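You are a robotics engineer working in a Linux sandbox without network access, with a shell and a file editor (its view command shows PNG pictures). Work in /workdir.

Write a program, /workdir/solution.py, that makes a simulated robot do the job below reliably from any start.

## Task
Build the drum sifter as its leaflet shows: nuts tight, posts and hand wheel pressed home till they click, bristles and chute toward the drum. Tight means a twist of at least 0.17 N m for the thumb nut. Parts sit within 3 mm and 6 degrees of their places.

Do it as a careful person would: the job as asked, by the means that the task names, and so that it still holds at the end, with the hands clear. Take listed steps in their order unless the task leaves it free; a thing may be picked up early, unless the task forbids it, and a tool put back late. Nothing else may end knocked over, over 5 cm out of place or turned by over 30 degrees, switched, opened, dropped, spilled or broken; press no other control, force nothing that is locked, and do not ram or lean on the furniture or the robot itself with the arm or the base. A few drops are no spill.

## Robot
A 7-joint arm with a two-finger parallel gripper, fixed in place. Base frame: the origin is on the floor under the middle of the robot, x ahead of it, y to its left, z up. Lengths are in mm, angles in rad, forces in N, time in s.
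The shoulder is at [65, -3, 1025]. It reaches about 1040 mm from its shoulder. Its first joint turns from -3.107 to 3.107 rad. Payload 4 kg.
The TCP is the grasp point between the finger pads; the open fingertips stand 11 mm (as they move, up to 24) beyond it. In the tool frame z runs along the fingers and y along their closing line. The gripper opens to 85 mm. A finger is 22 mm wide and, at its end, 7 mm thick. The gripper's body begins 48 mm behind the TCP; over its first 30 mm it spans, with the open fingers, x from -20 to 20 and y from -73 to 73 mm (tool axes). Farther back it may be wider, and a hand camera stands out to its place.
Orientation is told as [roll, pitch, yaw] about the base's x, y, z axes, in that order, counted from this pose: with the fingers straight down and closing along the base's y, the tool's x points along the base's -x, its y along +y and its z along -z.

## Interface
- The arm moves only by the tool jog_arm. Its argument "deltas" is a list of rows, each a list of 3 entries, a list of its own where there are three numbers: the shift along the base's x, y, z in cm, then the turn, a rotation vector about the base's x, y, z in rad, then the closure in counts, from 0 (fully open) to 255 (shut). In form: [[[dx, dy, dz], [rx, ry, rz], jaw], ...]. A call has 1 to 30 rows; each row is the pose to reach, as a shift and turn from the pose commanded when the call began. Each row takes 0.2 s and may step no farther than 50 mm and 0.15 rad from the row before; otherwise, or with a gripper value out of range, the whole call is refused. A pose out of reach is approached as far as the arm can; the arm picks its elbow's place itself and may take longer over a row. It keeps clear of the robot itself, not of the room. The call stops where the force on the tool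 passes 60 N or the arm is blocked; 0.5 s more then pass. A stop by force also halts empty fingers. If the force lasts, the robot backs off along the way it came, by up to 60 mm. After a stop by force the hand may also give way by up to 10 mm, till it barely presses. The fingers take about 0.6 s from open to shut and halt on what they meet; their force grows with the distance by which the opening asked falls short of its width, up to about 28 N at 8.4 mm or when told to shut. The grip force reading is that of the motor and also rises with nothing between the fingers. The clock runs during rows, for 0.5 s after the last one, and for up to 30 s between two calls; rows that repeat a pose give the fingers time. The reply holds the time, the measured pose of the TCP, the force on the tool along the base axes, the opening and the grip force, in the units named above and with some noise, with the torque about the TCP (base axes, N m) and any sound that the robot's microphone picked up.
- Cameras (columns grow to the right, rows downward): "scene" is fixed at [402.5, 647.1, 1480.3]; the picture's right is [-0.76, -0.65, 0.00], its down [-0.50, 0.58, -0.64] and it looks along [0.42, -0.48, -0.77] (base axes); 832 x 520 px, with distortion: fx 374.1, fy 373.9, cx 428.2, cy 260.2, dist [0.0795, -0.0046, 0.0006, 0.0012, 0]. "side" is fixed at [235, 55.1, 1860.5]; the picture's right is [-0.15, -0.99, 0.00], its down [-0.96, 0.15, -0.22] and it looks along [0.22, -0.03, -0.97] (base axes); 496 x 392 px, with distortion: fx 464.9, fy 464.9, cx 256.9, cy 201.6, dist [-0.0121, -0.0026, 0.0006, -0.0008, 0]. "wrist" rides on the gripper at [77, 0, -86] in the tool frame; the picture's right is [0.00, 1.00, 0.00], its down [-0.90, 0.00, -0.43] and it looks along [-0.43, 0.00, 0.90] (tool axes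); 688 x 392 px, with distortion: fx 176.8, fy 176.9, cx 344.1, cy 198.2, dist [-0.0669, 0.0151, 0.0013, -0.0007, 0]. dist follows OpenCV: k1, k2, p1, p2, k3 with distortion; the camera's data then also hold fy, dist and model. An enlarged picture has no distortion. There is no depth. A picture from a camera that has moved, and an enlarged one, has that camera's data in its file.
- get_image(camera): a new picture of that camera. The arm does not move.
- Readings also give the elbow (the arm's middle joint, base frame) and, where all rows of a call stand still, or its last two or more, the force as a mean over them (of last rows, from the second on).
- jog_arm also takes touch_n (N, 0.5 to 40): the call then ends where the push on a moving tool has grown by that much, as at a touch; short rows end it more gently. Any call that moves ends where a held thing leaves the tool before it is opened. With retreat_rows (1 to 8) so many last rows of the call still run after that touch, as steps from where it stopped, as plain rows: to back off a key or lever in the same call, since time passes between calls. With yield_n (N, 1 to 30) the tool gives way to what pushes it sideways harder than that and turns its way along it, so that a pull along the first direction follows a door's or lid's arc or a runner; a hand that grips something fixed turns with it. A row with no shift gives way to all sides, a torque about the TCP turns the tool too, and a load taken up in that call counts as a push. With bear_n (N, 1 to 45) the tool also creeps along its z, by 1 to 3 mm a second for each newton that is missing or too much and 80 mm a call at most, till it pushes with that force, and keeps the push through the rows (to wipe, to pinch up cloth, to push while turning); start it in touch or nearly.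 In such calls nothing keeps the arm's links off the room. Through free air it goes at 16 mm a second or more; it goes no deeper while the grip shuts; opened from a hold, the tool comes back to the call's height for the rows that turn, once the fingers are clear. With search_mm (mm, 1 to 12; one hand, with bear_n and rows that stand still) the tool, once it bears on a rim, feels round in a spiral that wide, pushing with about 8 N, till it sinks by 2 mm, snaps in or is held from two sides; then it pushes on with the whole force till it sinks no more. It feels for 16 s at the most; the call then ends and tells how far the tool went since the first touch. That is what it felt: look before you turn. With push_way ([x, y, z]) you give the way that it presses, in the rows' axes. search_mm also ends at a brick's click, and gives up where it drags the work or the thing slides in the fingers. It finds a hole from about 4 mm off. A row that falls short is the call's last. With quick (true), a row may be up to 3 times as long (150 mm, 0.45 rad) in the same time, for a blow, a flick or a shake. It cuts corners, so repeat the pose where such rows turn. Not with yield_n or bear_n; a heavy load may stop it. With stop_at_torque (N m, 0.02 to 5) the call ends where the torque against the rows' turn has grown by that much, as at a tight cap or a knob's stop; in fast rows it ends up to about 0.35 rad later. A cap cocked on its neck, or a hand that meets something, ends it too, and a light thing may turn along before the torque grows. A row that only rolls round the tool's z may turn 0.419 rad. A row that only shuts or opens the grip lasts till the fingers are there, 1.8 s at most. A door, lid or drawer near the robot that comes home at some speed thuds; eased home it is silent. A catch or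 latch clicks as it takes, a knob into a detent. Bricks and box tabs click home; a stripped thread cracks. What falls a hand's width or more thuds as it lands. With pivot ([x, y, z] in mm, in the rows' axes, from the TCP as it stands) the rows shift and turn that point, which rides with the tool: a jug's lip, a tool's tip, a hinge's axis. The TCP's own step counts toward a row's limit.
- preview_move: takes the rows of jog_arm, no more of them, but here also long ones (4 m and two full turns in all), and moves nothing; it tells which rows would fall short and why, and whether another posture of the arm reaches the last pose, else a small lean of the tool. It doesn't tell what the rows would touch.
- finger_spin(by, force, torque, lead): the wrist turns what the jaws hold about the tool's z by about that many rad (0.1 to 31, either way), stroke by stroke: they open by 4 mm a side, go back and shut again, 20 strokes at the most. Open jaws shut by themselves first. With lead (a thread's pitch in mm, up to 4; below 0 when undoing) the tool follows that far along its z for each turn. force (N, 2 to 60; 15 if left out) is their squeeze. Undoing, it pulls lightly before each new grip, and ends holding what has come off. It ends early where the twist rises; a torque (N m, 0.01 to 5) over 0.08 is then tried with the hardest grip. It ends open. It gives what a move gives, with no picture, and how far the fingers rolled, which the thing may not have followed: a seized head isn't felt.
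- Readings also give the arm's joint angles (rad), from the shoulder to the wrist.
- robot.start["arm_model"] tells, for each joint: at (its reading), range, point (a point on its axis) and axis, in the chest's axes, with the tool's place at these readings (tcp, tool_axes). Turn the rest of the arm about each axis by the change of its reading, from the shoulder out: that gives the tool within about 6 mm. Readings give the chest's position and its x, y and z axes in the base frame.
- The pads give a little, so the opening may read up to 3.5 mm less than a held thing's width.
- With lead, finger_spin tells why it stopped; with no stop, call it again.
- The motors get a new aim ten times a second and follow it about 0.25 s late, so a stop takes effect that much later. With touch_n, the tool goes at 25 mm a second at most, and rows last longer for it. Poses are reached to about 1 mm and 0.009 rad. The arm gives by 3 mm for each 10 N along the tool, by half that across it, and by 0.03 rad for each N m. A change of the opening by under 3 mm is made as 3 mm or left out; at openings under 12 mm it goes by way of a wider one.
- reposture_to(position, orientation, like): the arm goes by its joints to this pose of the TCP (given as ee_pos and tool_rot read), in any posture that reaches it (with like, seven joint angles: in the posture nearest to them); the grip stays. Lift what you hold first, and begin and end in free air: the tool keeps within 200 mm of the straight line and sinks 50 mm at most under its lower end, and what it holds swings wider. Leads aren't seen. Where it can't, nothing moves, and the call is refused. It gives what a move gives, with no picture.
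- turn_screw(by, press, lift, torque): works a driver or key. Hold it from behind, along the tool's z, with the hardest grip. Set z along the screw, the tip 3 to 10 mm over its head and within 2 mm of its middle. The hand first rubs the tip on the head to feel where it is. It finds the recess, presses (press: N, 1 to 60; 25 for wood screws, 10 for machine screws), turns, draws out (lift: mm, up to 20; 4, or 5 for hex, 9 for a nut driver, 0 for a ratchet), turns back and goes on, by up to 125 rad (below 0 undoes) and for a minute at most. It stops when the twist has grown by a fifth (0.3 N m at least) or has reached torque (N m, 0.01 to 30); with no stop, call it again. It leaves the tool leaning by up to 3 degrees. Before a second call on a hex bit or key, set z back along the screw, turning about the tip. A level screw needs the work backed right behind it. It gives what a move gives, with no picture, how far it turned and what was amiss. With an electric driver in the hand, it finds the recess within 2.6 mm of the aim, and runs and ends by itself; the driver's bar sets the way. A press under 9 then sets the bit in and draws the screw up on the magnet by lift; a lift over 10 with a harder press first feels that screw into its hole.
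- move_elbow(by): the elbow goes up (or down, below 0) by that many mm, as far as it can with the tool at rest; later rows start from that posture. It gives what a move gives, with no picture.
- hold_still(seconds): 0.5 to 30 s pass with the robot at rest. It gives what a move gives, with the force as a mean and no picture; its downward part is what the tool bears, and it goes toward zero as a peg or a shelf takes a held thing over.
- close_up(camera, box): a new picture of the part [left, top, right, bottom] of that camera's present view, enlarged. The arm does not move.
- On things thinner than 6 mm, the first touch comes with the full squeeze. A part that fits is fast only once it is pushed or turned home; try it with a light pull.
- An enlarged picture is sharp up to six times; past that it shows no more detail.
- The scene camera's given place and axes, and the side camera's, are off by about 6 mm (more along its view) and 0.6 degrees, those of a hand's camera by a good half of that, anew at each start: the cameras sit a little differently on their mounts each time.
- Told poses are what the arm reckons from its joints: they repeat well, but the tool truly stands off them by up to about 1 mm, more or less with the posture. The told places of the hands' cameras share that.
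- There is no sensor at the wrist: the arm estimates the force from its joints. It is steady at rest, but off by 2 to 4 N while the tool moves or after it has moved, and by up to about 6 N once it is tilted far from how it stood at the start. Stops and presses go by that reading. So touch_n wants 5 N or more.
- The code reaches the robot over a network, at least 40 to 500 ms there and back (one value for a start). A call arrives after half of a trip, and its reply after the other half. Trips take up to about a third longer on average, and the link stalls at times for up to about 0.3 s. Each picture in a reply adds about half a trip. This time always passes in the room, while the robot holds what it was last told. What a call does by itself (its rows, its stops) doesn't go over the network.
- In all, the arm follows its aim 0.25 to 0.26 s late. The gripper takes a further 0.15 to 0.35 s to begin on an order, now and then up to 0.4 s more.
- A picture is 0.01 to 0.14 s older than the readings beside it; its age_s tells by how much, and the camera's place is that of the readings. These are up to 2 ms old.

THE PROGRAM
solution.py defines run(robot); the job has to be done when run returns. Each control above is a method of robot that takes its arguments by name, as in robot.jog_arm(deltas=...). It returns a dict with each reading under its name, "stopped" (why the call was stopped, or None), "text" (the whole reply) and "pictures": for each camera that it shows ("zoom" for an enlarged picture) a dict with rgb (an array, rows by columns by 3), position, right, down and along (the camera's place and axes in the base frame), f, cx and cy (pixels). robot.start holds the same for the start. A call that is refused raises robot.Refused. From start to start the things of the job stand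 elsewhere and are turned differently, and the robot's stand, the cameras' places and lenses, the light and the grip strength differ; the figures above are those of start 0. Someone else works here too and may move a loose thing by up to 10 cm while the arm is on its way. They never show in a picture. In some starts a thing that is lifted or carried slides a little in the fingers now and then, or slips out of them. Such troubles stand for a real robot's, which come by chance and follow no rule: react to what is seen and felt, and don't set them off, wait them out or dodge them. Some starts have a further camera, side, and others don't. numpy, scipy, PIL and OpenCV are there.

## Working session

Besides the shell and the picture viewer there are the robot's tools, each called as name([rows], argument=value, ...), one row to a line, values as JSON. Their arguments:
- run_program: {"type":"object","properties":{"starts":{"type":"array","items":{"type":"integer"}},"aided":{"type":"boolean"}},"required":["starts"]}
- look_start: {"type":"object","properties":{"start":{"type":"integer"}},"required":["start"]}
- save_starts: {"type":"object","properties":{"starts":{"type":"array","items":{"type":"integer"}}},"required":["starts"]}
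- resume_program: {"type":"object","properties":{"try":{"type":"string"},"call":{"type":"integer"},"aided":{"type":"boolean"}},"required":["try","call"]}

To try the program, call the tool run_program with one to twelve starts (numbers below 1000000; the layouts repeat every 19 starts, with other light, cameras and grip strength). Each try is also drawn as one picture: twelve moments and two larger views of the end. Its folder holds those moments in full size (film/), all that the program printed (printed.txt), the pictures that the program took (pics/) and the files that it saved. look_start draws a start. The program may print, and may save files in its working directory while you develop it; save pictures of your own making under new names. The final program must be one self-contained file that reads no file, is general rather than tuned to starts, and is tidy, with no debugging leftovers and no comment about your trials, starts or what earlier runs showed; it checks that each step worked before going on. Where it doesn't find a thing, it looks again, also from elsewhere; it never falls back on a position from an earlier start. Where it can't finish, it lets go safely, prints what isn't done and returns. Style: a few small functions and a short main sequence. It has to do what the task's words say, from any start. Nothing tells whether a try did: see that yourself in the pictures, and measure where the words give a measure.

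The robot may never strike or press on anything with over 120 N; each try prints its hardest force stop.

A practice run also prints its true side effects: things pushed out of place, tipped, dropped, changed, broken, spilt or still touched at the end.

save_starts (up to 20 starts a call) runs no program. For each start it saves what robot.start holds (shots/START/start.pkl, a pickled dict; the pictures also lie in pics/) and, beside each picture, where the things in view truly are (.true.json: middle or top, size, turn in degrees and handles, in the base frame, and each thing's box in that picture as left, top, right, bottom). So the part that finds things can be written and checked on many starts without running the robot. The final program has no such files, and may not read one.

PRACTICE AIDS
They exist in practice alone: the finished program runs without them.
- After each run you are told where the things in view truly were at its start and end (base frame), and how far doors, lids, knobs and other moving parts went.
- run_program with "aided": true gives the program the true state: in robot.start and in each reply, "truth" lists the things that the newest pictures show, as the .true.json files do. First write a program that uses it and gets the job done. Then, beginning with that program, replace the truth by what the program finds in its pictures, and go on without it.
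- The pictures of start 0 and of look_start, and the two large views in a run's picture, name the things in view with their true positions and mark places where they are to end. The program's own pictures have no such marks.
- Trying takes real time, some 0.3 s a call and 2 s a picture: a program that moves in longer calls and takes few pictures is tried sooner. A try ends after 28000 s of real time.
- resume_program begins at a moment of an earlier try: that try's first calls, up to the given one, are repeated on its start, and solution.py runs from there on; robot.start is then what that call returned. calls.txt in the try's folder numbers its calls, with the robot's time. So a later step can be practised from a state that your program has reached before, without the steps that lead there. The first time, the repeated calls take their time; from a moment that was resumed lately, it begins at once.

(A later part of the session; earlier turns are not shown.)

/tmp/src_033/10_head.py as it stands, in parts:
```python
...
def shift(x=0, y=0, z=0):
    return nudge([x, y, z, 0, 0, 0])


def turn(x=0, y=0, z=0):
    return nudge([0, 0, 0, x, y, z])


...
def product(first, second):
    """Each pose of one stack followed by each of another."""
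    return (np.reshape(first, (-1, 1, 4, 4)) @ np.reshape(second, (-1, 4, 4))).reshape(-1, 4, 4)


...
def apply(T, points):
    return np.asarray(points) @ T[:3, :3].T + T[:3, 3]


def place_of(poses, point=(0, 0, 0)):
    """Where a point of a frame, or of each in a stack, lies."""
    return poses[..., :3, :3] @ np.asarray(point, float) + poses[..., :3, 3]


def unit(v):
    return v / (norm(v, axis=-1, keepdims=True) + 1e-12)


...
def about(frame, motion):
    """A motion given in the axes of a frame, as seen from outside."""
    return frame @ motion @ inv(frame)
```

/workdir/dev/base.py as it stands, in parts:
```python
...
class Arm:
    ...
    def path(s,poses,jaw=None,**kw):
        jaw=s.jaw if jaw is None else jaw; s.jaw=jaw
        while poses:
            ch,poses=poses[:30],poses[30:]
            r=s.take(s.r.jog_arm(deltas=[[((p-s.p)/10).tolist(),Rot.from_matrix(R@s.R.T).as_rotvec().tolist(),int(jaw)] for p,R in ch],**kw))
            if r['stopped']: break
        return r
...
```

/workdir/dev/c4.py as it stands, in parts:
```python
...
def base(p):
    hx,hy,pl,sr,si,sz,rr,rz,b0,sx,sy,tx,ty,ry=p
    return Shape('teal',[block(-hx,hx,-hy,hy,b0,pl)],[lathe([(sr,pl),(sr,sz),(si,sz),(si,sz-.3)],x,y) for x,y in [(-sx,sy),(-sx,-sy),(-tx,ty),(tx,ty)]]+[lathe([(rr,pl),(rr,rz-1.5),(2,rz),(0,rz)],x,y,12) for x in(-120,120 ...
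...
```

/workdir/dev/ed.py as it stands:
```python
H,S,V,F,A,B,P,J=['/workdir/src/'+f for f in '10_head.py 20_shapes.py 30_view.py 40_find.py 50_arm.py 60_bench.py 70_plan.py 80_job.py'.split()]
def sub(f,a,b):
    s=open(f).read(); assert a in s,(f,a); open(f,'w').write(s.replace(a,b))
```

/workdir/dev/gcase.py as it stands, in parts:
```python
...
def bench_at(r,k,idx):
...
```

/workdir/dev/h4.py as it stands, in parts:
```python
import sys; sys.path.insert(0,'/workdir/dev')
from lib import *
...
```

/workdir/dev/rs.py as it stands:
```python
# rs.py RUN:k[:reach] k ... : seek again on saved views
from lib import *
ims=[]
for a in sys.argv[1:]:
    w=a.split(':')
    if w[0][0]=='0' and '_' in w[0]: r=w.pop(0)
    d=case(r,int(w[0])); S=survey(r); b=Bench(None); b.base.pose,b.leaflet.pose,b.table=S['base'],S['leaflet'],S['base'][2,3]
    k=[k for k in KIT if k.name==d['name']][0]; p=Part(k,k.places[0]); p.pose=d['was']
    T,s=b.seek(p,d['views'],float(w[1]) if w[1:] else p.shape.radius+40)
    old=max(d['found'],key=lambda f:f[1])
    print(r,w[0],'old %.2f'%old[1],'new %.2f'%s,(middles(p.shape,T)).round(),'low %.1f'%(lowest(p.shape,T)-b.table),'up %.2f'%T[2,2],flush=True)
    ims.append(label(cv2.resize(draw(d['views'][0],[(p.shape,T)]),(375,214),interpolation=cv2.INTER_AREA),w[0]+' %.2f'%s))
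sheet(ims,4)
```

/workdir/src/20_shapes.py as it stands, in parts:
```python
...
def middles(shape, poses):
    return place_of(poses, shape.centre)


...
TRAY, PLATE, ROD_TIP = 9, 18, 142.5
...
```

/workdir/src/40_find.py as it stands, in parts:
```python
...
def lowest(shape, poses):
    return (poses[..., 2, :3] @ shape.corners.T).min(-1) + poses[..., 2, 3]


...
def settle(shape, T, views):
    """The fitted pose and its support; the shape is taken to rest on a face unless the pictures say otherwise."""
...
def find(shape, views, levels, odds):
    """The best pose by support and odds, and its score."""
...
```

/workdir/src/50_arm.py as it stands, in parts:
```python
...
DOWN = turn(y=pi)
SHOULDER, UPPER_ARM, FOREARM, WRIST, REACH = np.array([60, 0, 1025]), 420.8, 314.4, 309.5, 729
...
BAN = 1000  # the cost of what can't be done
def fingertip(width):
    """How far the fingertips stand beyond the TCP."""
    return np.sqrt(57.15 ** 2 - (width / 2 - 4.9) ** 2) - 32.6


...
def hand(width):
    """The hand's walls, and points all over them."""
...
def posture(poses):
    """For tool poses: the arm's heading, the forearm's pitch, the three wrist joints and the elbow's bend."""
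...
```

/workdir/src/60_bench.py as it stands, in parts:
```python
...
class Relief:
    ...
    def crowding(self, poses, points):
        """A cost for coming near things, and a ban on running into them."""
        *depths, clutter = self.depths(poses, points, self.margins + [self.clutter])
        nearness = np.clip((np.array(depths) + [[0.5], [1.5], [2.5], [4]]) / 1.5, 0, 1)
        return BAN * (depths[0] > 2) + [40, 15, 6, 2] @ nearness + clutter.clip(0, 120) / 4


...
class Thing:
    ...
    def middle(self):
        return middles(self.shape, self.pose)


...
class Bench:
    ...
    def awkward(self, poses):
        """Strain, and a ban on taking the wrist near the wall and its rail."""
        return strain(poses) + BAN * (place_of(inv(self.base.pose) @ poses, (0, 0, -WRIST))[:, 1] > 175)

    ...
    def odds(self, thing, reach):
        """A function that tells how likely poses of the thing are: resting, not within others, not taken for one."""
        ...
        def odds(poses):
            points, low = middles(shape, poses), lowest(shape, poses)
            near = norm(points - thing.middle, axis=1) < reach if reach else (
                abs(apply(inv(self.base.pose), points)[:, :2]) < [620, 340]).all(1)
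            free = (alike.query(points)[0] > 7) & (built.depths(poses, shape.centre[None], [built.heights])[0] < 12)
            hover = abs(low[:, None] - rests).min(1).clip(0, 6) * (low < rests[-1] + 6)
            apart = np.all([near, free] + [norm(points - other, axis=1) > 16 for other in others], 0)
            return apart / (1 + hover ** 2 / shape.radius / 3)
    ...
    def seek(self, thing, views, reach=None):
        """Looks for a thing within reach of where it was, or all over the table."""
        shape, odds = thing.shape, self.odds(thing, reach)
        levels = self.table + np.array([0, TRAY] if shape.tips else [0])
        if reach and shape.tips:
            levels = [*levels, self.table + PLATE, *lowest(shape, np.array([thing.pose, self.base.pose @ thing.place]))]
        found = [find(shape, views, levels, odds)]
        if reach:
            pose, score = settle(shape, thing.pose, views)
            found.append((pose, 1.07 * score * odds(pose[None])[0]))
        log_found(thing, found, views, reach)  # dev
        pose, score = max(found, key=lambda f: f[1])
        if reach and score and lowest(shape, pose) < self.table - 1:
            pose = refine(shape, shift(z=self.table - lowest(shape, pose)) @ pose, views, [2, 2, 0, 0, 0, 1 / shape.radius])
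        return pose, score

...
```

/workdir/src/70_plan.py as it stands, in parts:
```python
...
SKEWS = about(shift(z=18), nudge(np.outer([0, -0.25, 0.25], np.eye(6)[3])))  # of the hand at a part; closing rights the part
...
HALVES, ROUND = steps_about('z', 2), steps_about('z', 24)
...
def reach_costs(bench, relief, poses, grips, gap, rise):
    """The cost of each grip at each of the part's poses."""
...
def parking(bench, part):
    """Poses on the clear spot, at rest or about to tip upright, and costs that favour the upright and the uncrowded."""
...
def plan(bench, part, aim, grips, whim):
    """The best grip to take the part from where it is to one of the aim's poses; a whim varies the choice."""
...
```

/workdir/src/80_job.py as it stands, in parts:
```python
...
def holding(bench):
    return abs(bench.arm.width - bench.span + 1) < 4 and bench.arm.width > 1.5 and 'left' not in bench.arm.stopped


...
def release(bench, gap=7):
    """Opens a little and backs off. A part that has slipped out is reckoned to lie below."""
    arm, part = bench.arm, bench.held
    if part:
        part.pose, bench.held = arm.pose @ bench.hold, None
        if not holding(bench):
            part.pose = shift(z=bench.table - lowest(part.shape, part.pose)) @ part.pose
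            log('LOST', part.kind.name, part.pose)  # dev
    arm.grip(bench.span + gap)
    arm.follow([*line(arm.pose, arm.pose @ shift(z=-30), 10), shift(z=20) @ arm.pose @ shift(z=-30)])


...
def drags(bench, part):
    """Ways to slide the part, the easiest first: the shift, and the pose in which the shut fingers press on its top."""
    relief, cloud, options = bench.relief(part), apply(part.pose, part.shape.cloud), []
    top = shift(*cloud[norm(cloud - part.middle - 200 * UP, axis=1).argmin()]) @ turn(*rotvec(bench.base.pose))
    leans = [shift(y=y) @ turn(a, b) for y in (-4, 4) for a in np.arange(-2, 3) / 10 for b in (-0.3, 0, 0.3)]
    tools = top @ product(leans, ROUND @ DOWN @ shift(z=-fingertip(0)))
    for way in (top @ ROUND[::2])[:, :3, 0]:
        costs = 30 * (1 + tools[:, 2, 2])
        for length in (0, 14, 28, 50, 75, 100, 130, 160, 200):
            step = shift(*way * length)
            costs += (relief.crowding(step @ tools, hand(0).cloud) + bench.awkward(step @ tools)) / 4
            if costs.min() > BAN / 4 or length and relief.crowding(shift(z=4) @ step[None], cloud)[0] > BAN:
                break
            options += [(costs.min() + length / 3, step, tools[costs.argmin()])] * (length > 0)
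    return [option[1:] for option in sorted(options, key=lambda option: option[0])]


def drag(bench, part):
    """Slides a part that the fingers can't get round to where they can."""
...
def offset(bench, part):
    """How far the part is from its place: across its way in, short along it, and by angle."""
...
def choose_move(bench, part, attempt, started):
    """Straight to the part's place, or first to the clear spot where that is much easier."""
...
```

View /workdir/pics/a.png

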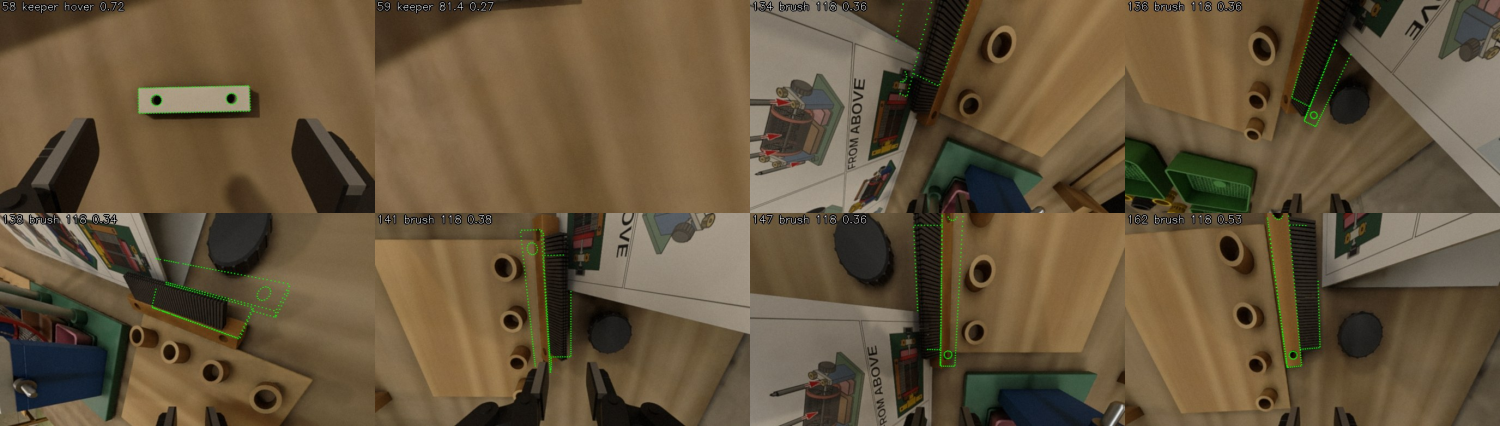

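```bash
cd /workdir && python3 - <<'EOF'
import sys; sys.path.insert(0,'/workdir/dev')
from ed import *
sub(B,"""        found = [find(shape, views, levels, odds)]
        if reach:
            pose, score = settle(shape, thing.pose, views)
            found.append((pose, 1.07 * score * odds(pose[None])[0]))
""","""        found = [find(shape, views, levels, odds)]
        for likely in likelies:
            pose, score = settle(shape, likely, views)
            found.append((pose, 1.07 * score * odds(pose[None])[0]))
""")
sub(B,"""        levels = self.table + np.array([0, TRAY] if shape.tips else [0])
        if reach and shape.tips:
            levels = [*levels, self.table + PLATE, *lowest(shape, np.array([thing.pose, self.base.pose @ thing.place]))]
""","""        levels, likelies = self.table + np.array([0, TRAY] if shape.tips else [0]), [thing.pose] if reach else []
        if reach and shape.tips:
            likelies.append(self.base.pose @ thing.place)
            levels = [*levels, self.table + PLATE, *lowest(shape, np.array(likelies))]
""")
sub(J,"""A part that has slipped out is reckoned to lie below.""","""A part that has slipped out on its way is reckoned to lie on the table below.""")
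sub(J,"""        if not holding(bench):
            part.pose = shift(z=bench.table - lowest(part.shape, part.pose)) @ part.pose
""","""        if not holding(bench) and norm(offset(bench, part)[:2]) > part.kind.entry / 2:
            part.pose = shift(z=bench.table - lowest(part.shape, part.pose)) @ part.pose
""")
EOF
cd dev; cat > gc2.py <<'EOF'
from gcase import *
import gcase
def why(b,p):
    relief=b.relief(p); G=p.kind.grips; poses=p.pose@p.kind.twins
    t=np.concatenate([reach_costs(b,relief,poses,[g._replace(tool=g.tool@s) for g in G],6,80) for s in SKEWS]); goals,extra=parking(b,p)
    l=reach_costs(b,relief,goals,G,3.5,p.kind.entry)+extra
    return round(t.min()),round(l.min()),int((t.min(0)<BAN).sum()),int((l.min(0)<BAN).sum())
b,p=bench_at('034_start104',159,12); T=p.pose; Bi=inv(b.base.pose)
print('leaflet',F(Bi@b.leaflet.pose),'ends',apply(Bi@p.pose,[[0,0,0],[0,0,150]]).round().tolist())
print([(b.base.pose[:3,:3].T@place_of(s)).round()[:2].astype(int).tolist() for s,_ in drags(b,p)])
for d in [(0,0),(0,14),(0,24),(-50,0),(-100,0),(-100,14),(-200,0),(-260,0),(-330,0),(50,0)]:
    p.pose=shift(*b.base.pose[:2,:2]@d)@T; print(d,why(b,p))
EOF
python3 gc2.py; python3 rs.py 034_start119:282:260 280:200 034_start122:230:260
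```

```text
leaflet <-0.7 117.6 1.5 | 0.000 -0.000 0.039> ends [[162.0, 98.0, 8.0], [12.0, 97.0, 8.0]]
[[12, 7], [14, 0], [-12, 7], [28, 0], [-14, 0], [50, 0], [-28, 0], [-50, 0], [75, 0]]
(0, 0) (1000, 0, 0, 500)
(0, 14) (1000, 0, 0, 500)
(0, 24) (1000, 0, 0, 500)
(-50, 0) (1000, 0, 0, 500)
(-100, 0) (1000, 0, 0, 500)
(-100, 14) (1000, 0, 0, 500)
(-200, 0) (1000, 0, 0, 500)
(-260, 0) (25, 0, 22, 500)
(-330, 0) (3, 0, 84, 500)
(50, 0) (1000, 0, 0, 500)
034_start119 282 old 0.18 new 0.56 [577.  -4. 905.] low 157.1 up 1.00
034_start119 280 old 0.11 new 0.39 [578.  -3. 906.] low 156.5 up 1.00
034_start122 230 old 0.35 new 0.34 [551. 117. 911.] low 160.1 up -0.96
```

```bash
cd /workdir && python3 - <<'EOF'
import sys; sys.path.insert(0,'/workdir/dev')
from ed import *
sub(J,"""    tools = top @ product(leans, ROUND @ DOWN @ shift(z=-fingertip(0)))
""","""    outward = turn(z=np.arctan2(*(part.middle - SHOULDER)[1::-1]))
    stretches = [shift(*place_of(top)) @ outward @ shift(6) @ turn(y=-lean) for lean in (0.6, 0.9)]
    tools = product([*top @ np.array(leans), *stretches], ROUND @ DOWN @ shift(z=-fingertip(0)))
""")
sub(J,"130, 160, 200):","130, 160, 200, 245, 290, 335):")
EOF
cd dev; cat > far.py <<'EOF'
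from gcase import *
import lib
b,p=bench_at('034_start115',66,6); T=p.pose
def go(p):
    t=time.time(); c=choose_move(b,p,0,False).cost; out=[]
    lib.log=lambda *a: out.append((place_of(a[1]).round().tolist(),'lean %.0f'%np.degrees(np.arccos(-a[2][2,2])),'tip',(place_of(a[2],(0,0,fingertip(0)))-p.middle).round())) if a[0]=='DRAG' else 0
    if c>BAN: drag(b,p)
    print(p.kind.name,p.middle.round(),round(c),out,round(time.time()-t),flush=True)
for yaw in (0,.6,1.2,2.2):
    p.pose=about(shift(*middles(p.shape,T)),turn(z=yaw))@T; go(p)
p.pose=shift(25,25)@T; go(p)
EOF
python3 far.py
```

```text
keeper [637. 748. 746.] 1014 [([7.0, -12.0, -0.0], 'lean 52', 'tip', array([4., 5., 6.]))] 22
keeper [637. 748. 746.] 1014 [] 77
keeper [637. 748. 746.] 96 [] 2
keeper [637. 748. 746.] 1014 [] 74
keeper [662. 773. 746.] 1014 [([-75.0, 0.0, -0.0], 'lean 52', 'tip', array([4., 5., 6.]))] 48
```

```bash
cd /workdir/dev; cat > far2.py <<'EOF'
from gcase import *
b,p=bench_at('034_start115',66,6); T=p.pose
T=about(shift(*middles(p.shape,T)),turn(z=.6))@T; p.pose=T
for s,t in drags(b,p):
    d=place_of(s)
    if d@unit(p.middle-SHOULDER)<-20:
        p.pose=s@T; m=plan(b,p,parking,p.kind.grips,0); print(d.round()[:2],round(m.cost),end='; '); p.pose=T
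print([(q.kind.name,q.middle.round()[:2].tolist()) for q in b.parts[5:11]])
EOF
python3 far2.py
```

```text
[-173.  101.] 1008; [-212.  123.] 1008; [-251.  146.] 1008; [-290.  168.] 1008; [('keeper', [524.0, 75.0]), ('keeper', [637.0, 748.0]), ('nut', [422.0, 457.0]), ('nut', [485.0, 442.0]), ('nut', [736.0, 503.0]), ('nut', [395.0, 384.0])]
```

```bash
cd /workdir/dev; cat > far2.py <<'EOF'
from gcase import *
b,p=bench_at('034_start115',66,6); T=p.pose
T=about(shift(*middles(p.shape,T)),turn(z=.6))@T; p.pose=T
D_=drags(b,p); print([place_of(s).round()[:2].astype(int).tolist() for s,t in D_])
t=D_[0][1]
for L in (0,14,28,50,75,100): 
    X=shift(-.6*L,-.8*L)@t; print(L,posture(X[None]).round(2),b.awkward(X[None]),b.relief(p).crowding(X[None],hand(0).cloud),b.relief(p).crowding(shift(-.6*L,-.8*L,4)[None],apply(p.pose,p.shape.cloud)))
EOF
python3 far2.py
```

```text
[[7, 12], [12, 7], [0, 14], [-7, 12], [14, 0], [12, -7], [-12, 7], [7, -12], [14, 24], [0, 28], [24, 14], [-14, 24], [28, 0], [24, -14], [-24, 14], [-25, 43], [50, 0], [43, -25], [-43, 25], [-37, 65], [65, -38], [-65, 38], [86, -50], [-86, 50], [112, -65], [-112, 65], [-138, 80], [-173, 101], [-212, 123], [-251, 146], [-290, 168]]
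0 [[ 0.91  2.07  0.    0.18 -1.57  0.7 ]] [4.492] [15.203] [16.067]
14 [[ 0.91  2.13  0.    0.11 -1.57  0.8 ]] [1006.153] [15.203] [16.067]
28 [[ 0.91  2.19  0.01  0.05 -1.58  0.9 ]] [1007.868] [15.203] [16.067]
50 [[0.91 2.27 3.11 0.03 1.6  1.03]] [2023.639] [15.203] [16.067]
75 [[0.91 2.35 3.13 0.11 1.58 1.16]] [2021.359] [14.238] [16.067]
100 [[0.91 2.43 3.13 0.19 1.58 1.28]] [1019.398] [12.509] [16.067]
```

```bash
cd /workdir && python3 - <<'EOF'
import sys; sys.path.insert(0,'/workdir/dev')
from ed import *
sub(J,"""    stretches = [shift(*place_of(top)) @ outward @ shift(6) @ turn(y=-lean) for lean in (0.6, 0.9)]
""","""    stretches = [shift(*place_of(top)) @ outward @ shift(6) @ turn(a) @ turn(y=-b) for a in (-0.4, 0.4) for b in (0.6, 0.9)]
""")
EOF
cd dev; python3 far.py
```

```text
keeper [637. 748. 746.] 1014 [([7.0, -12.0, -0.0], 'lean 55', 'tip', array([4., 5., 6.]))] 21
keeper [637. 748. 746.] 1014 [([-0.0, -28.0, -0.0], 'lean 55', 'tip', array([4., 5., 6.]))] 52
keeper [637. 748. 746.] 96 [] 2
keeper [637. 748. 746.] 1014 [([-0.0, -50.0, -0.0], 'lean 55', 'tip', array([4., 5., 6.]))] 70
keeper [662. 773. 746.] 1014 [] 2
```

```bash
cd /workdir && cat build.sh && ./build.sh final && wc -l solution.py && awk 'length>125' solution.py && python -c "import ast;ast.parse(open('solution.py').read())" && grep -n -i "dev\b\|debug\|truth\|open(" solution.py; sed -n 1,330p solution.py
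```

```text
#!/bin/bash
# usage: build.sh [extra python appended] ; build.sh final
cd /workdir
if [ "$1" = final ]; then cat src/*.py | grep -v '# dev$' > solution.py; else cat src/*.py dev/debug.py > solution.py; echo "$1" >> solution.py; fi
python3 -c "import time;t=time.time();import solution;print('ok',round(time.time()-t,1),'s',len(open('solution.py').readlines()),'lines')"
ok 2.3 s 1469 lines
1469 solution.py
"""Builds the drum sifter. Lengths are in mm, angles in rad, poses are 4 x 4 matrices."""
import re
from collections import namedtuple
from contextlib import suppress
from functools import cached_property, lru_cache

import cv2
import numpy as np
from numpy import pi
from numpy.linalg import inv, norm
from scipy.spatial import KDTree
from scipy.spatial.transform import Rotation

RANDOM = np.random.default_rng(0)
UP = np.array([0, 0, 1.0])


# ---------------------------------------------------------------- poses

def nudge(step):
    """The pose, or stack of poses, made of a shift and a rotation vector."""
    step = np.asarray(step, float)
    T = np.zeros(step.shape[:-1] + (4, 4))
    T.reshape(-1, 4, 4)[:, :3, :3] = Rotation.from_rotvec(step[..., 3:].reshape(-1, 3)).as_matrix()
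    T[..., :3, 3], T[..., 3, 3] = step[..., :3], 1
    return T


def shift(x=0, y=0, z=0):
    return nudge([x, y, z, 0, 0, 0])


def turn(x=0, y=0, z=0):
    return nudge([0, 0, 0, x, y, z])


def steps_about(axis, count):
    """A full circle of turns about x, y or z."""
    return nudge(np.outer(np.arange(count) * 2 * pi / count, np.eye(6)[3 + 'xyz'.index(axis)]))


def product(first, second):
    """Each pose of one stack followed by each of another."""
    return (np.reshape(first, (-1, 1, 4, 4)) @ np.reshape(second, (-1, 4, 4))).reshape(-1, 4, 4)


def rotvec(T):
    return Rotation.from_matrix(T[..., :3, :3]).as_rotvec()


def apply(T, points):
    return np.asarray(points) @ T[:3, :3].T + T[:3, 3]


def place_of(poses, point=(0, 0, 0)):
    """Where a point of a frame, or of each in a stack, lies."""
    return poses[..., :3, :3] @ np.asarray(point, float) + poses[..., :3, 3]


def unit(v):
    return v / (norm(v, axis=-1, keepdims=True) + 1e-12)


def swing(a, b):
    """The shortest turn that takes direction a to direction b."""
    axis = np.cross(a, b)
    return turn(*unit(axis + [1e-9, 0, 0]) * np.arctan2(norm(axis), np.dot(a, b)))


def about(frame, motion):
    """A motion given in the axes of a frame, as seen from outside."""
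    return frame @ motion @ inv(frame)


# ---------------------------------------------------------------- shapes: each loft is a stack of rings

def lathe(profile, x=0, y=0, sides=24):
    a = np.arange(sides) * 2 * pi / sides
    return np.array([np.c_[x + r * np.cos(a), y + r * np.sin(a), np.full(sides, z)] for r, z in profile])


def tub(profile, x=0, y=0):
    """Rounded rectangles: half length, half width, corner radius, height."""
    arc = np.linspace(0, 1, 5 if any(row[2] for row in profile) else 1)
    corners = [(1, 1), (-1, 1), (-1, -1), (1, -1)]
    return np.array([[(x + sx * (hx - r) + r * np.cos(a), y + sy * (hy - r) + r * np.sin(a), z)
                      for k, (sx, sy) in enumerate(corners) for a in (k + arc) * pi / 2] for hx, hy, r, z in profile])


def block(x0, x1, y0, y1, z0, z1):
    hx, hy = (x1 - x0) / 2, (y1 - y0) / 2
    return tub([(0, 0, 0, z0), (hx, hy, 0, z0), (hx, hy, 0, z1), (0, 0, 0, z1)], x0 + hx, y0 + hy)


def bore(x, y, radius, bottom, top):
    """The two mouths of a hole along z."""
    return [lathe([(radius + 0.1, top), (radius, top), (radius, top - 0.3)], x, y, 16),
            lathe([(radius, bottom + 0.3), (radius, bottom), (radius + 0.1, bottom)], x, y, 16)]


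def quads_of(loft):
    following = np.roll(loft, -1, 1)
    return np.stack([loft[:-1], following[:-1], following[1:], loft[1:]], 2)


def areas(quads):
    """Outward normals, as long as the quads are large."""
    return np.cross(quads[..., 2, :] - quads[..., 0, :], quads[..., 3, :] - quads[..., 1, :]) / 2


def folds(loft):
    """Where two quads meet: both ends and both normals."""
    n = unit(areas(quads_of(loft)))
    return np.concatenate([np.stack([loft[1:-1], np.roll(loft, -1, 1)[1:-1], n[:-1], n[1:]], 2).reshape(-1, 4, 3),
                           np.stack([loft[:-1], loft[1:], np.roll(n, 1, 1), n], 2).reshape(-1, 4, 3)])


def scatter(lofts, count):
    """Random points on the surface, and the normals there."""
    quads = np.concatenate([quads_of(loft).reshape(-1, 4, 3) for loft in lofts])
    size = norm(areas(quads), axis=1)
    q = quads[RANDOM.choice(len(quads), count, p=size / size.sum())]
    s, t = RANDOM.random((2, count, 1))
    return (1 - t) * ((1 - s) * q[:, 0] + s * q[:, 1]) + t * ((1 - s) * q[:, 3] + s * q[:, 2]), unit(areas(q))


class Shape:
    """A rigid shape. Painted lofts have its colour, bare ones only show edges, dull ones only take up room.

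    A shiny shape has its colour only where it faces up. One that tips may lie on any of its sides.
    Patch is the width of the largest patch of colour that it may make, by default its own.
    Edges within the telltale box, which tell more about the pose than the others do, count several times.
    """

    def __init__(self, colour, painted, bare=(), dull=(), tips=True, shiny=False, patch=None, telltale=(0,) * 6):
        self.colour, self.tips, self.least_up = colour, tips, 0.7 if shiny else -2
        lofts = [*painted, *bare, *dull]
        self.quads = np.concatenate([quads_of(loft).reshape(-1, 4, 3) for loft in lofts])
        self.walls = self.quads[norm(areas(self.quads), axis=1) > 100]
        self.paint, self.paint_normal = (np.hstack([scatter([loft], 60) for loft in painted]) if shiny
                                         else scatter(painted, 80))
        self.heart = scatter(painted, 3000)[0].mean(0)
        self.patch = patch or np.ptp(self.paint, axis=0).max()
        self._sample_edges(painted, bare, telltale)
        corners = self.quads.reshape(-1, 3)
        self.centre = (corners.min(0) + corners.max(0)) / 2
        self.radius = norm(corners - self.centre, axis=1).max()
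        self.corners = np.unique(corners.round(1), axis=0)
        skin = scatter(lofts, int(min(norm(areas(self.quads), axis=1).sum() / 25, 3000)))[0]
        self.cloud = np.concatenate([skin, self.corners, self.edge[self.sharp]])

    def _sample_edges(self, painted, bare, box):
        """Points along the folds, with their direction and the normals of the two faces that meet there."""
        coloured = np.concatenate([folds(loft) for loft in painted])
        rows = np.concatenate([coloured] + [folds(loft) for loft in bare])
        length, flat = norm(rows[:, 1] - rows[:, 0], axis=1), (rows[:, 2] * rows[:, 3]).sum(1)
        counts = np.ceil(length / max(2, np.ptp(self.quads) / 50)).astype(int) * (length > 0.5) * (abs(flat) < 0.9999)
        index = np.arange(len(rows)).repeat(counts)
        share = np.concatenate([(np.arange(n) + 0.5) / n for n in counts if n])[:, None]
        points = (1 - share) * rows[index, 0] + share * rows[index, 1]
        repeats = 1 + 3 * ((points > box[::2]) & (points < box[1::2])).all(1)
        self.edge, index = points.repeat(repeats, 0), index.repeat(repeats)
        self.tangent, self.normals = unit(rows[index, 1] - rows[index, 0]), rows[index, 2:]
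        self.sharp, self.painted = flat[index] < 0.8, index < len(coloured)
        chance = np.where(self.sharp, 1, 0.4) / repeats.repeat(repeats)
        self.few = RANDOM.choice(len(chance), 160, p=chance / chance.sum())


def middles(shape, poses):
    return place_of(poses, shape.centre)


def pan_shape(colour, hx):
    return Shape(colour, [tub([(0, 0, 0, 0), (hx - 4, 46, 6, 0), (hx, 50, 6, 30), (hx - 2.5, 47.5, 3.5, 30),
                               (hx - 6.2, 43.8, 3.5, 2.5), (0, 0, 0, 2.5)])])


def stand_shape():
    outline = [(-40, 0), (40, 0), (40, 100), (7.5, 100), (4.5, 97), (4.5, 90),
               (-4.5, 90), (-4.5, 97), (-7.5, 100), (-40, 100)]
    slab = np.array([[(x, k * y, 50 + k * (z - 50)) for y, z in outline]
                     for x, k in [(-9, 0), (-9, 1), (9, 1), (9, 0)]])
    return Shape('blue', [slab], bore(0, -27, 4, 0, 100) + bore(0, 27, 4, 0, 100), telltale=(-10, 10, -8, 8, -1, 101))


def drum_shape():
    """The axle lies along x, with its long end ahead."""
    def along_x(profile, sides=24):
        return apply(turn(y=pi / 2), lathe(profile, sides=sides))
    rings = [along_x([(47, a + 1), (47, a), (52, a), (52, a + 12), (47, a + 12), (47, a + 11)], 48) for a in (-75, 63)]
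    axle = [along_x([(0, -136), (4, -136), (4, -78)]), along_x([(4, 78), (4, 158), (2.5, 160), (0, 160)])]
    collars = [along_x([(4, a - 3), (8, a - 3), (8, a + 3), (4, a + 3)]) for a in (-106, 106, 138)]
    return Shape('red', rings, axle + collars, [along_x([(49, -63), (49, 63)])], telltale=(134, 161, -9, 9, -9, 9))


def hopper_shape():
    box = tub([(25.5, 26.5, 2.5, -2), (28, 29, 5, -2), (28, 29, 5, 39), (25.5, 26.5, 2.5, 39), (25.5, 26.5, 2.5, 5)])
    chute = apply(shift(0, 0, -10) @ turn(y=pi / 4), block(0, 34, -14, 14, -7, 7))
    return Shape('yellow', [box, block(-23, -1, -72, 72, -10, -3)],
                 bore(-12, -60, 5, -10, -3) + bore(-12, 60, 5, -10, -3), [chute])


TRAY, PLATE, ROD_TIP = 9, 18, 142.5
RODS = [(x, y) for x in (-120, 120) for y in (-27, 27)]
SOCKETS = [(-120, 60), (-120, -60), (-60, 68), (60, 68)]
FRAMES = [(-36, 61), (70, 29)]
BASE = Shape('teal', [block(-149.5, 149.5, -84.25, 84.25, 0, PLATE)],
             [lathe([(11, PLATE), (11, 34), (7.25, 34), (7.25, 33.7)], x, y) for x, y in SOCKETS]
             + [lathe([(3, PLATE), (3, ROD_TIP - 1.5), (2, ROD_TIP), (0, ROD_TIP)], x, y, 12) for x, y in RODS]
             + [tub([(hx + 2, 51, 0, PLATE), (hx + 2, 51, 0, 23), (hx, 49, 0, 23), (hx, 49, 0, PLATE)], x)
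                for x, hx in FRAMES], tips=False)
LONG_PAN, SHORT_PAN = pan_shape('brown', 62), pan_shape('pink', 30)
STAND, DRUM, HOPPER = stand_shape(), drum_shape(), hopper_shape()
KEEPER = Shape('white', [block(-9, 9, -40, 40, 0, 12)], bore(0, -27, 4, 0, 12) + bore(0, 27, 4, 0, 12))
NUT = Shape('yellow', [lathe([(3.2, 0.3), (3.2, 0), (6.5, 0), (6.5, 5), (11.6, 5), (11.6, 15), (3.2, 15), (3.2, 14.7)])])
WHEEL = Shape('black', [lathe([(4.3, 1), (4.3, 0), (11, 0), (11, 7), (24, 7), (24, 23), (22, 25), (0, 25)])], patch=80)
POST = Shape('grey', [lathe([(7, 137.4), (7, 138), (4, 138), (4, 146.5), (2, 150), (0, 150)]),
                      lathe([(0, 0), (7, 0), (7, 137.4)])], shiny=True, patch=15, telltale=(-8, 8, -8, 8, 136, 151))
BRUSH = Shape('black', [block(-55, 55, -35, -9, 6.5, 11.5)],
              [block(-74, 74, -9, 9, 0, 18)] + bore(-60, 0, 4.7, 0, 18) + bore(60, 0, 4.7, 0, 18))
CRADLE = Shape('wood', [block(x - 9, x + 9, -30, 30, 0, 72) for x in (-120, 120)])
SHEET = tub([(0, 0, 0, 0), *[(210, 0.5, 0, z) for z in np.linspace(0, 297, 28)], (0, 0, 0, 297)])
LEAFLET = Shape('white', [apply(turn(x=-pi / 6), SHEET)], dull=[block(-212, 212, 3, 200, 0, 1)], tips=False)


# ---------------------------------------------------------------- pictures

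COLOURS = {  # by redness, yellowness and lightness, each counted from the table's wood
    'teal': lambda r, y, v: (r < -0.28) & (abs(y + 0.1) < 0.22),
    'blue': lambda r, y, v: (r < -0.1) & (y < -0.4),
    'pink': lambda r, y, v: (abs(r - 0.28) < 0.28) & (y < -0.13) & (r - y > 0.28),
    'red': lambda r, y, v: (r > 0.42) & (y < 0.3),
    'brown': lambda r, y, v: (abs(r - 0.45 * y - 0.18) < 0.11) & (abs(y - 0.2) < 0.35),
    'yellow': lambda r, y, v: (r > -0.17) & (y - r > 0.3) & (y + 0.25 * v > 0.2),
    'white': lambda r, y, v: (abs(r + 0.2) < 0.16) & (abs(y + 0.23) < 0.14) & (v > 0),
    'black': lambda r, y, v: (abs(r + 0.13) < 0.15) & (abs(y + 0.2) < 0.16 + 0.2 * (v < -1.3)) & (v < -0.1),
    'grey': lambda r, y, v: (abs(r + 0.17) < 0.15) & (abs(y + 0.22) < 0.16) & (v > -0.9),
    'wood': lambda r, y, v: (abs(r - 0.4 * y) < 0.07) & (abs(y - 0.11) < 0.2)}


def hues(rgb):
    return np.log(rgb.astype('f4') + 8) @ np.array([[1, -1, 0], [0, 1, -1], [1 / 3] * 3], 'f4').T


def wood_of(pictures):
    """The commonest light hue."""
    samples = np.concatenate([hues(picture['rgb'][::6, ::6]).reshape(-1, 3) for picture in pictures])
    wood = np.median(samples[samples[:, 2] > np.median(samples[:, 2])], 0)
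    for _ in range(3):
        wood = np.median(samples[norm((samples - wood) * [1, 1, 0.2], axis=1) < 0.1], 0)
    return wood


def blurred(image, blur):
    return cv2.GaussianBlur(image.astype('f4'), (0, 0), blur)


def sample(image, uv):
    return cv2.remap(image, uv.astype('f4'), None, cv2.INTER_LINEAR)


def camera_pose(picture):
    axes = np.array([picture['right'], picture['down'], picture['along']]).T
    return nudge([*picture['position'], *Rotation.from_matrix(axes).as_rotvec()])


class View:
    """An enlarged picture of the wrist camera; mount is the error of that camera's told place."""

    def __init__(self, picture, mount, wood, hand=np.zeros((0, 4, 3))):
        self.f, self.middle = float(picture['f']), np.array([picture['cx'], picture['cy']], 'f4')
        self.told = camera_pose(picture)
        self.camera, self.maps = self.told @ mount, {}
        self.screens, self.fingers = apply(inv(self.camera), hand), len(hand)
        self.rgb, self.hue = picture['rgb'], hues(blurred(picture['rgb'], 0.8)) - wood
        self.log = blurred(np.log(self.rgb + 20.0), 0.6)

    def mask(self, colour):
        return COLOURS[colour](*self.hue.transpose(2, 0, 1))

    @cached_property
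    def ridges(self):
        """The thinned edges: their strength times the cosine and sine of twice their direction."""
        dx, dy = (cv2.Sobel(self.log, -1, *order, scale=0.25) for order in ((1, 0), (0, 1)))
        thin = cv2.Canny((dx * 1000).astype('i2'), (dy * 1000).astype('i2'), 40, 60, L2gradient=True) > 0
        tensor = np.dstack([(dx * dx - dy * dy).sum(2), 2 * (dx * dy).sum(2)])
        return tensor * (thin / (norm(tensor, axis=2) + 0.12 ** 2))[..., None].astype('f4')

    def spots(self, shape):
        """The shape's colour, counting less amid a patch that is too large for the shape."""
        mask = self.mask(shape.colour).astype('f4')
        return mask * np.clip(1.6 - 1.6 * cv2.blur(mask, (int(shape.patch * self.f / 170),) * 2), 0.03, 1)

    def clues(self, shape, blur):
        """Blurred maps of the edges, one of the shape's colour and one that is full all over, in thousandths."""
        if (shape, blur) not in self.maps:
            edges, tint = blurred(self.ridges, blur) * blur * 2.5, blurred(self.spots(shape), blur)
            edges /= np.maximum(norm(edges, axis=2, keepdims=True), 1)
            self.maps[shape, blur] = (1000 * np.dstack([edges, tint, np.ones_like(tint)])).astype('i2')
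        return self.maps[shape, blur]

    def pixels(self, points):
        return points[..., :2] * (self.f / np.maximum(points[..., 2:], 1)) + self.middle

    def shows(self, points, radius=0):
        """Whether points, given in the camera's axes, lie within a radius of what the picture shows."""
        half = np.array(self.rgb.shape[1::-1]) / 2
        beyond = (abs(self.pixels(points) - half) - half + 3).max(-1)
        return (beyond * points[..., 2] < radius * self.f) & (points[..., 2] > 20)

    def screen(self, shape, T):
        """Takes note of a thing that may hide others."""
        self.screens = np.concatenate([self.screens, apply(inv(self.camera) @ T, shape.walls)])

    def erase(self, shape, T):
        """Takes a known thing's colours out, so that it isn't taken for another."""
        quads = apply(inv(self.camera) @ T, shape.quads)
        for quad in self.pixels(quads[(quads[..., 2] > 20).all(1) & self.shows(quads, 100).any(1)]).round().astype('i4'):
            cv2.polylines(cv2.fillConvexPoly(self.hue, quad, (0, 0, 0)), [quad], True, (0, 0, 0), 4)

    def bares(self, shape, poses):
        """At which of the poses the middle of the shape is in the picture, and behind nothing but the hand."""
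        points = apply(inv(self.camera), middles(shape, poses))
        bare = self.shows(points, shape.radius * 0.7)
        bare[bare] = ~hidden(points[bare], self.screens[self.fingers:])
        return bare

    def steps(self, uv, normal, reach):
        """Offsets and weights of the steps in colour along short lines across expected edges."""
        along = np.arange(-reach - 2, reach + 3.0)
```

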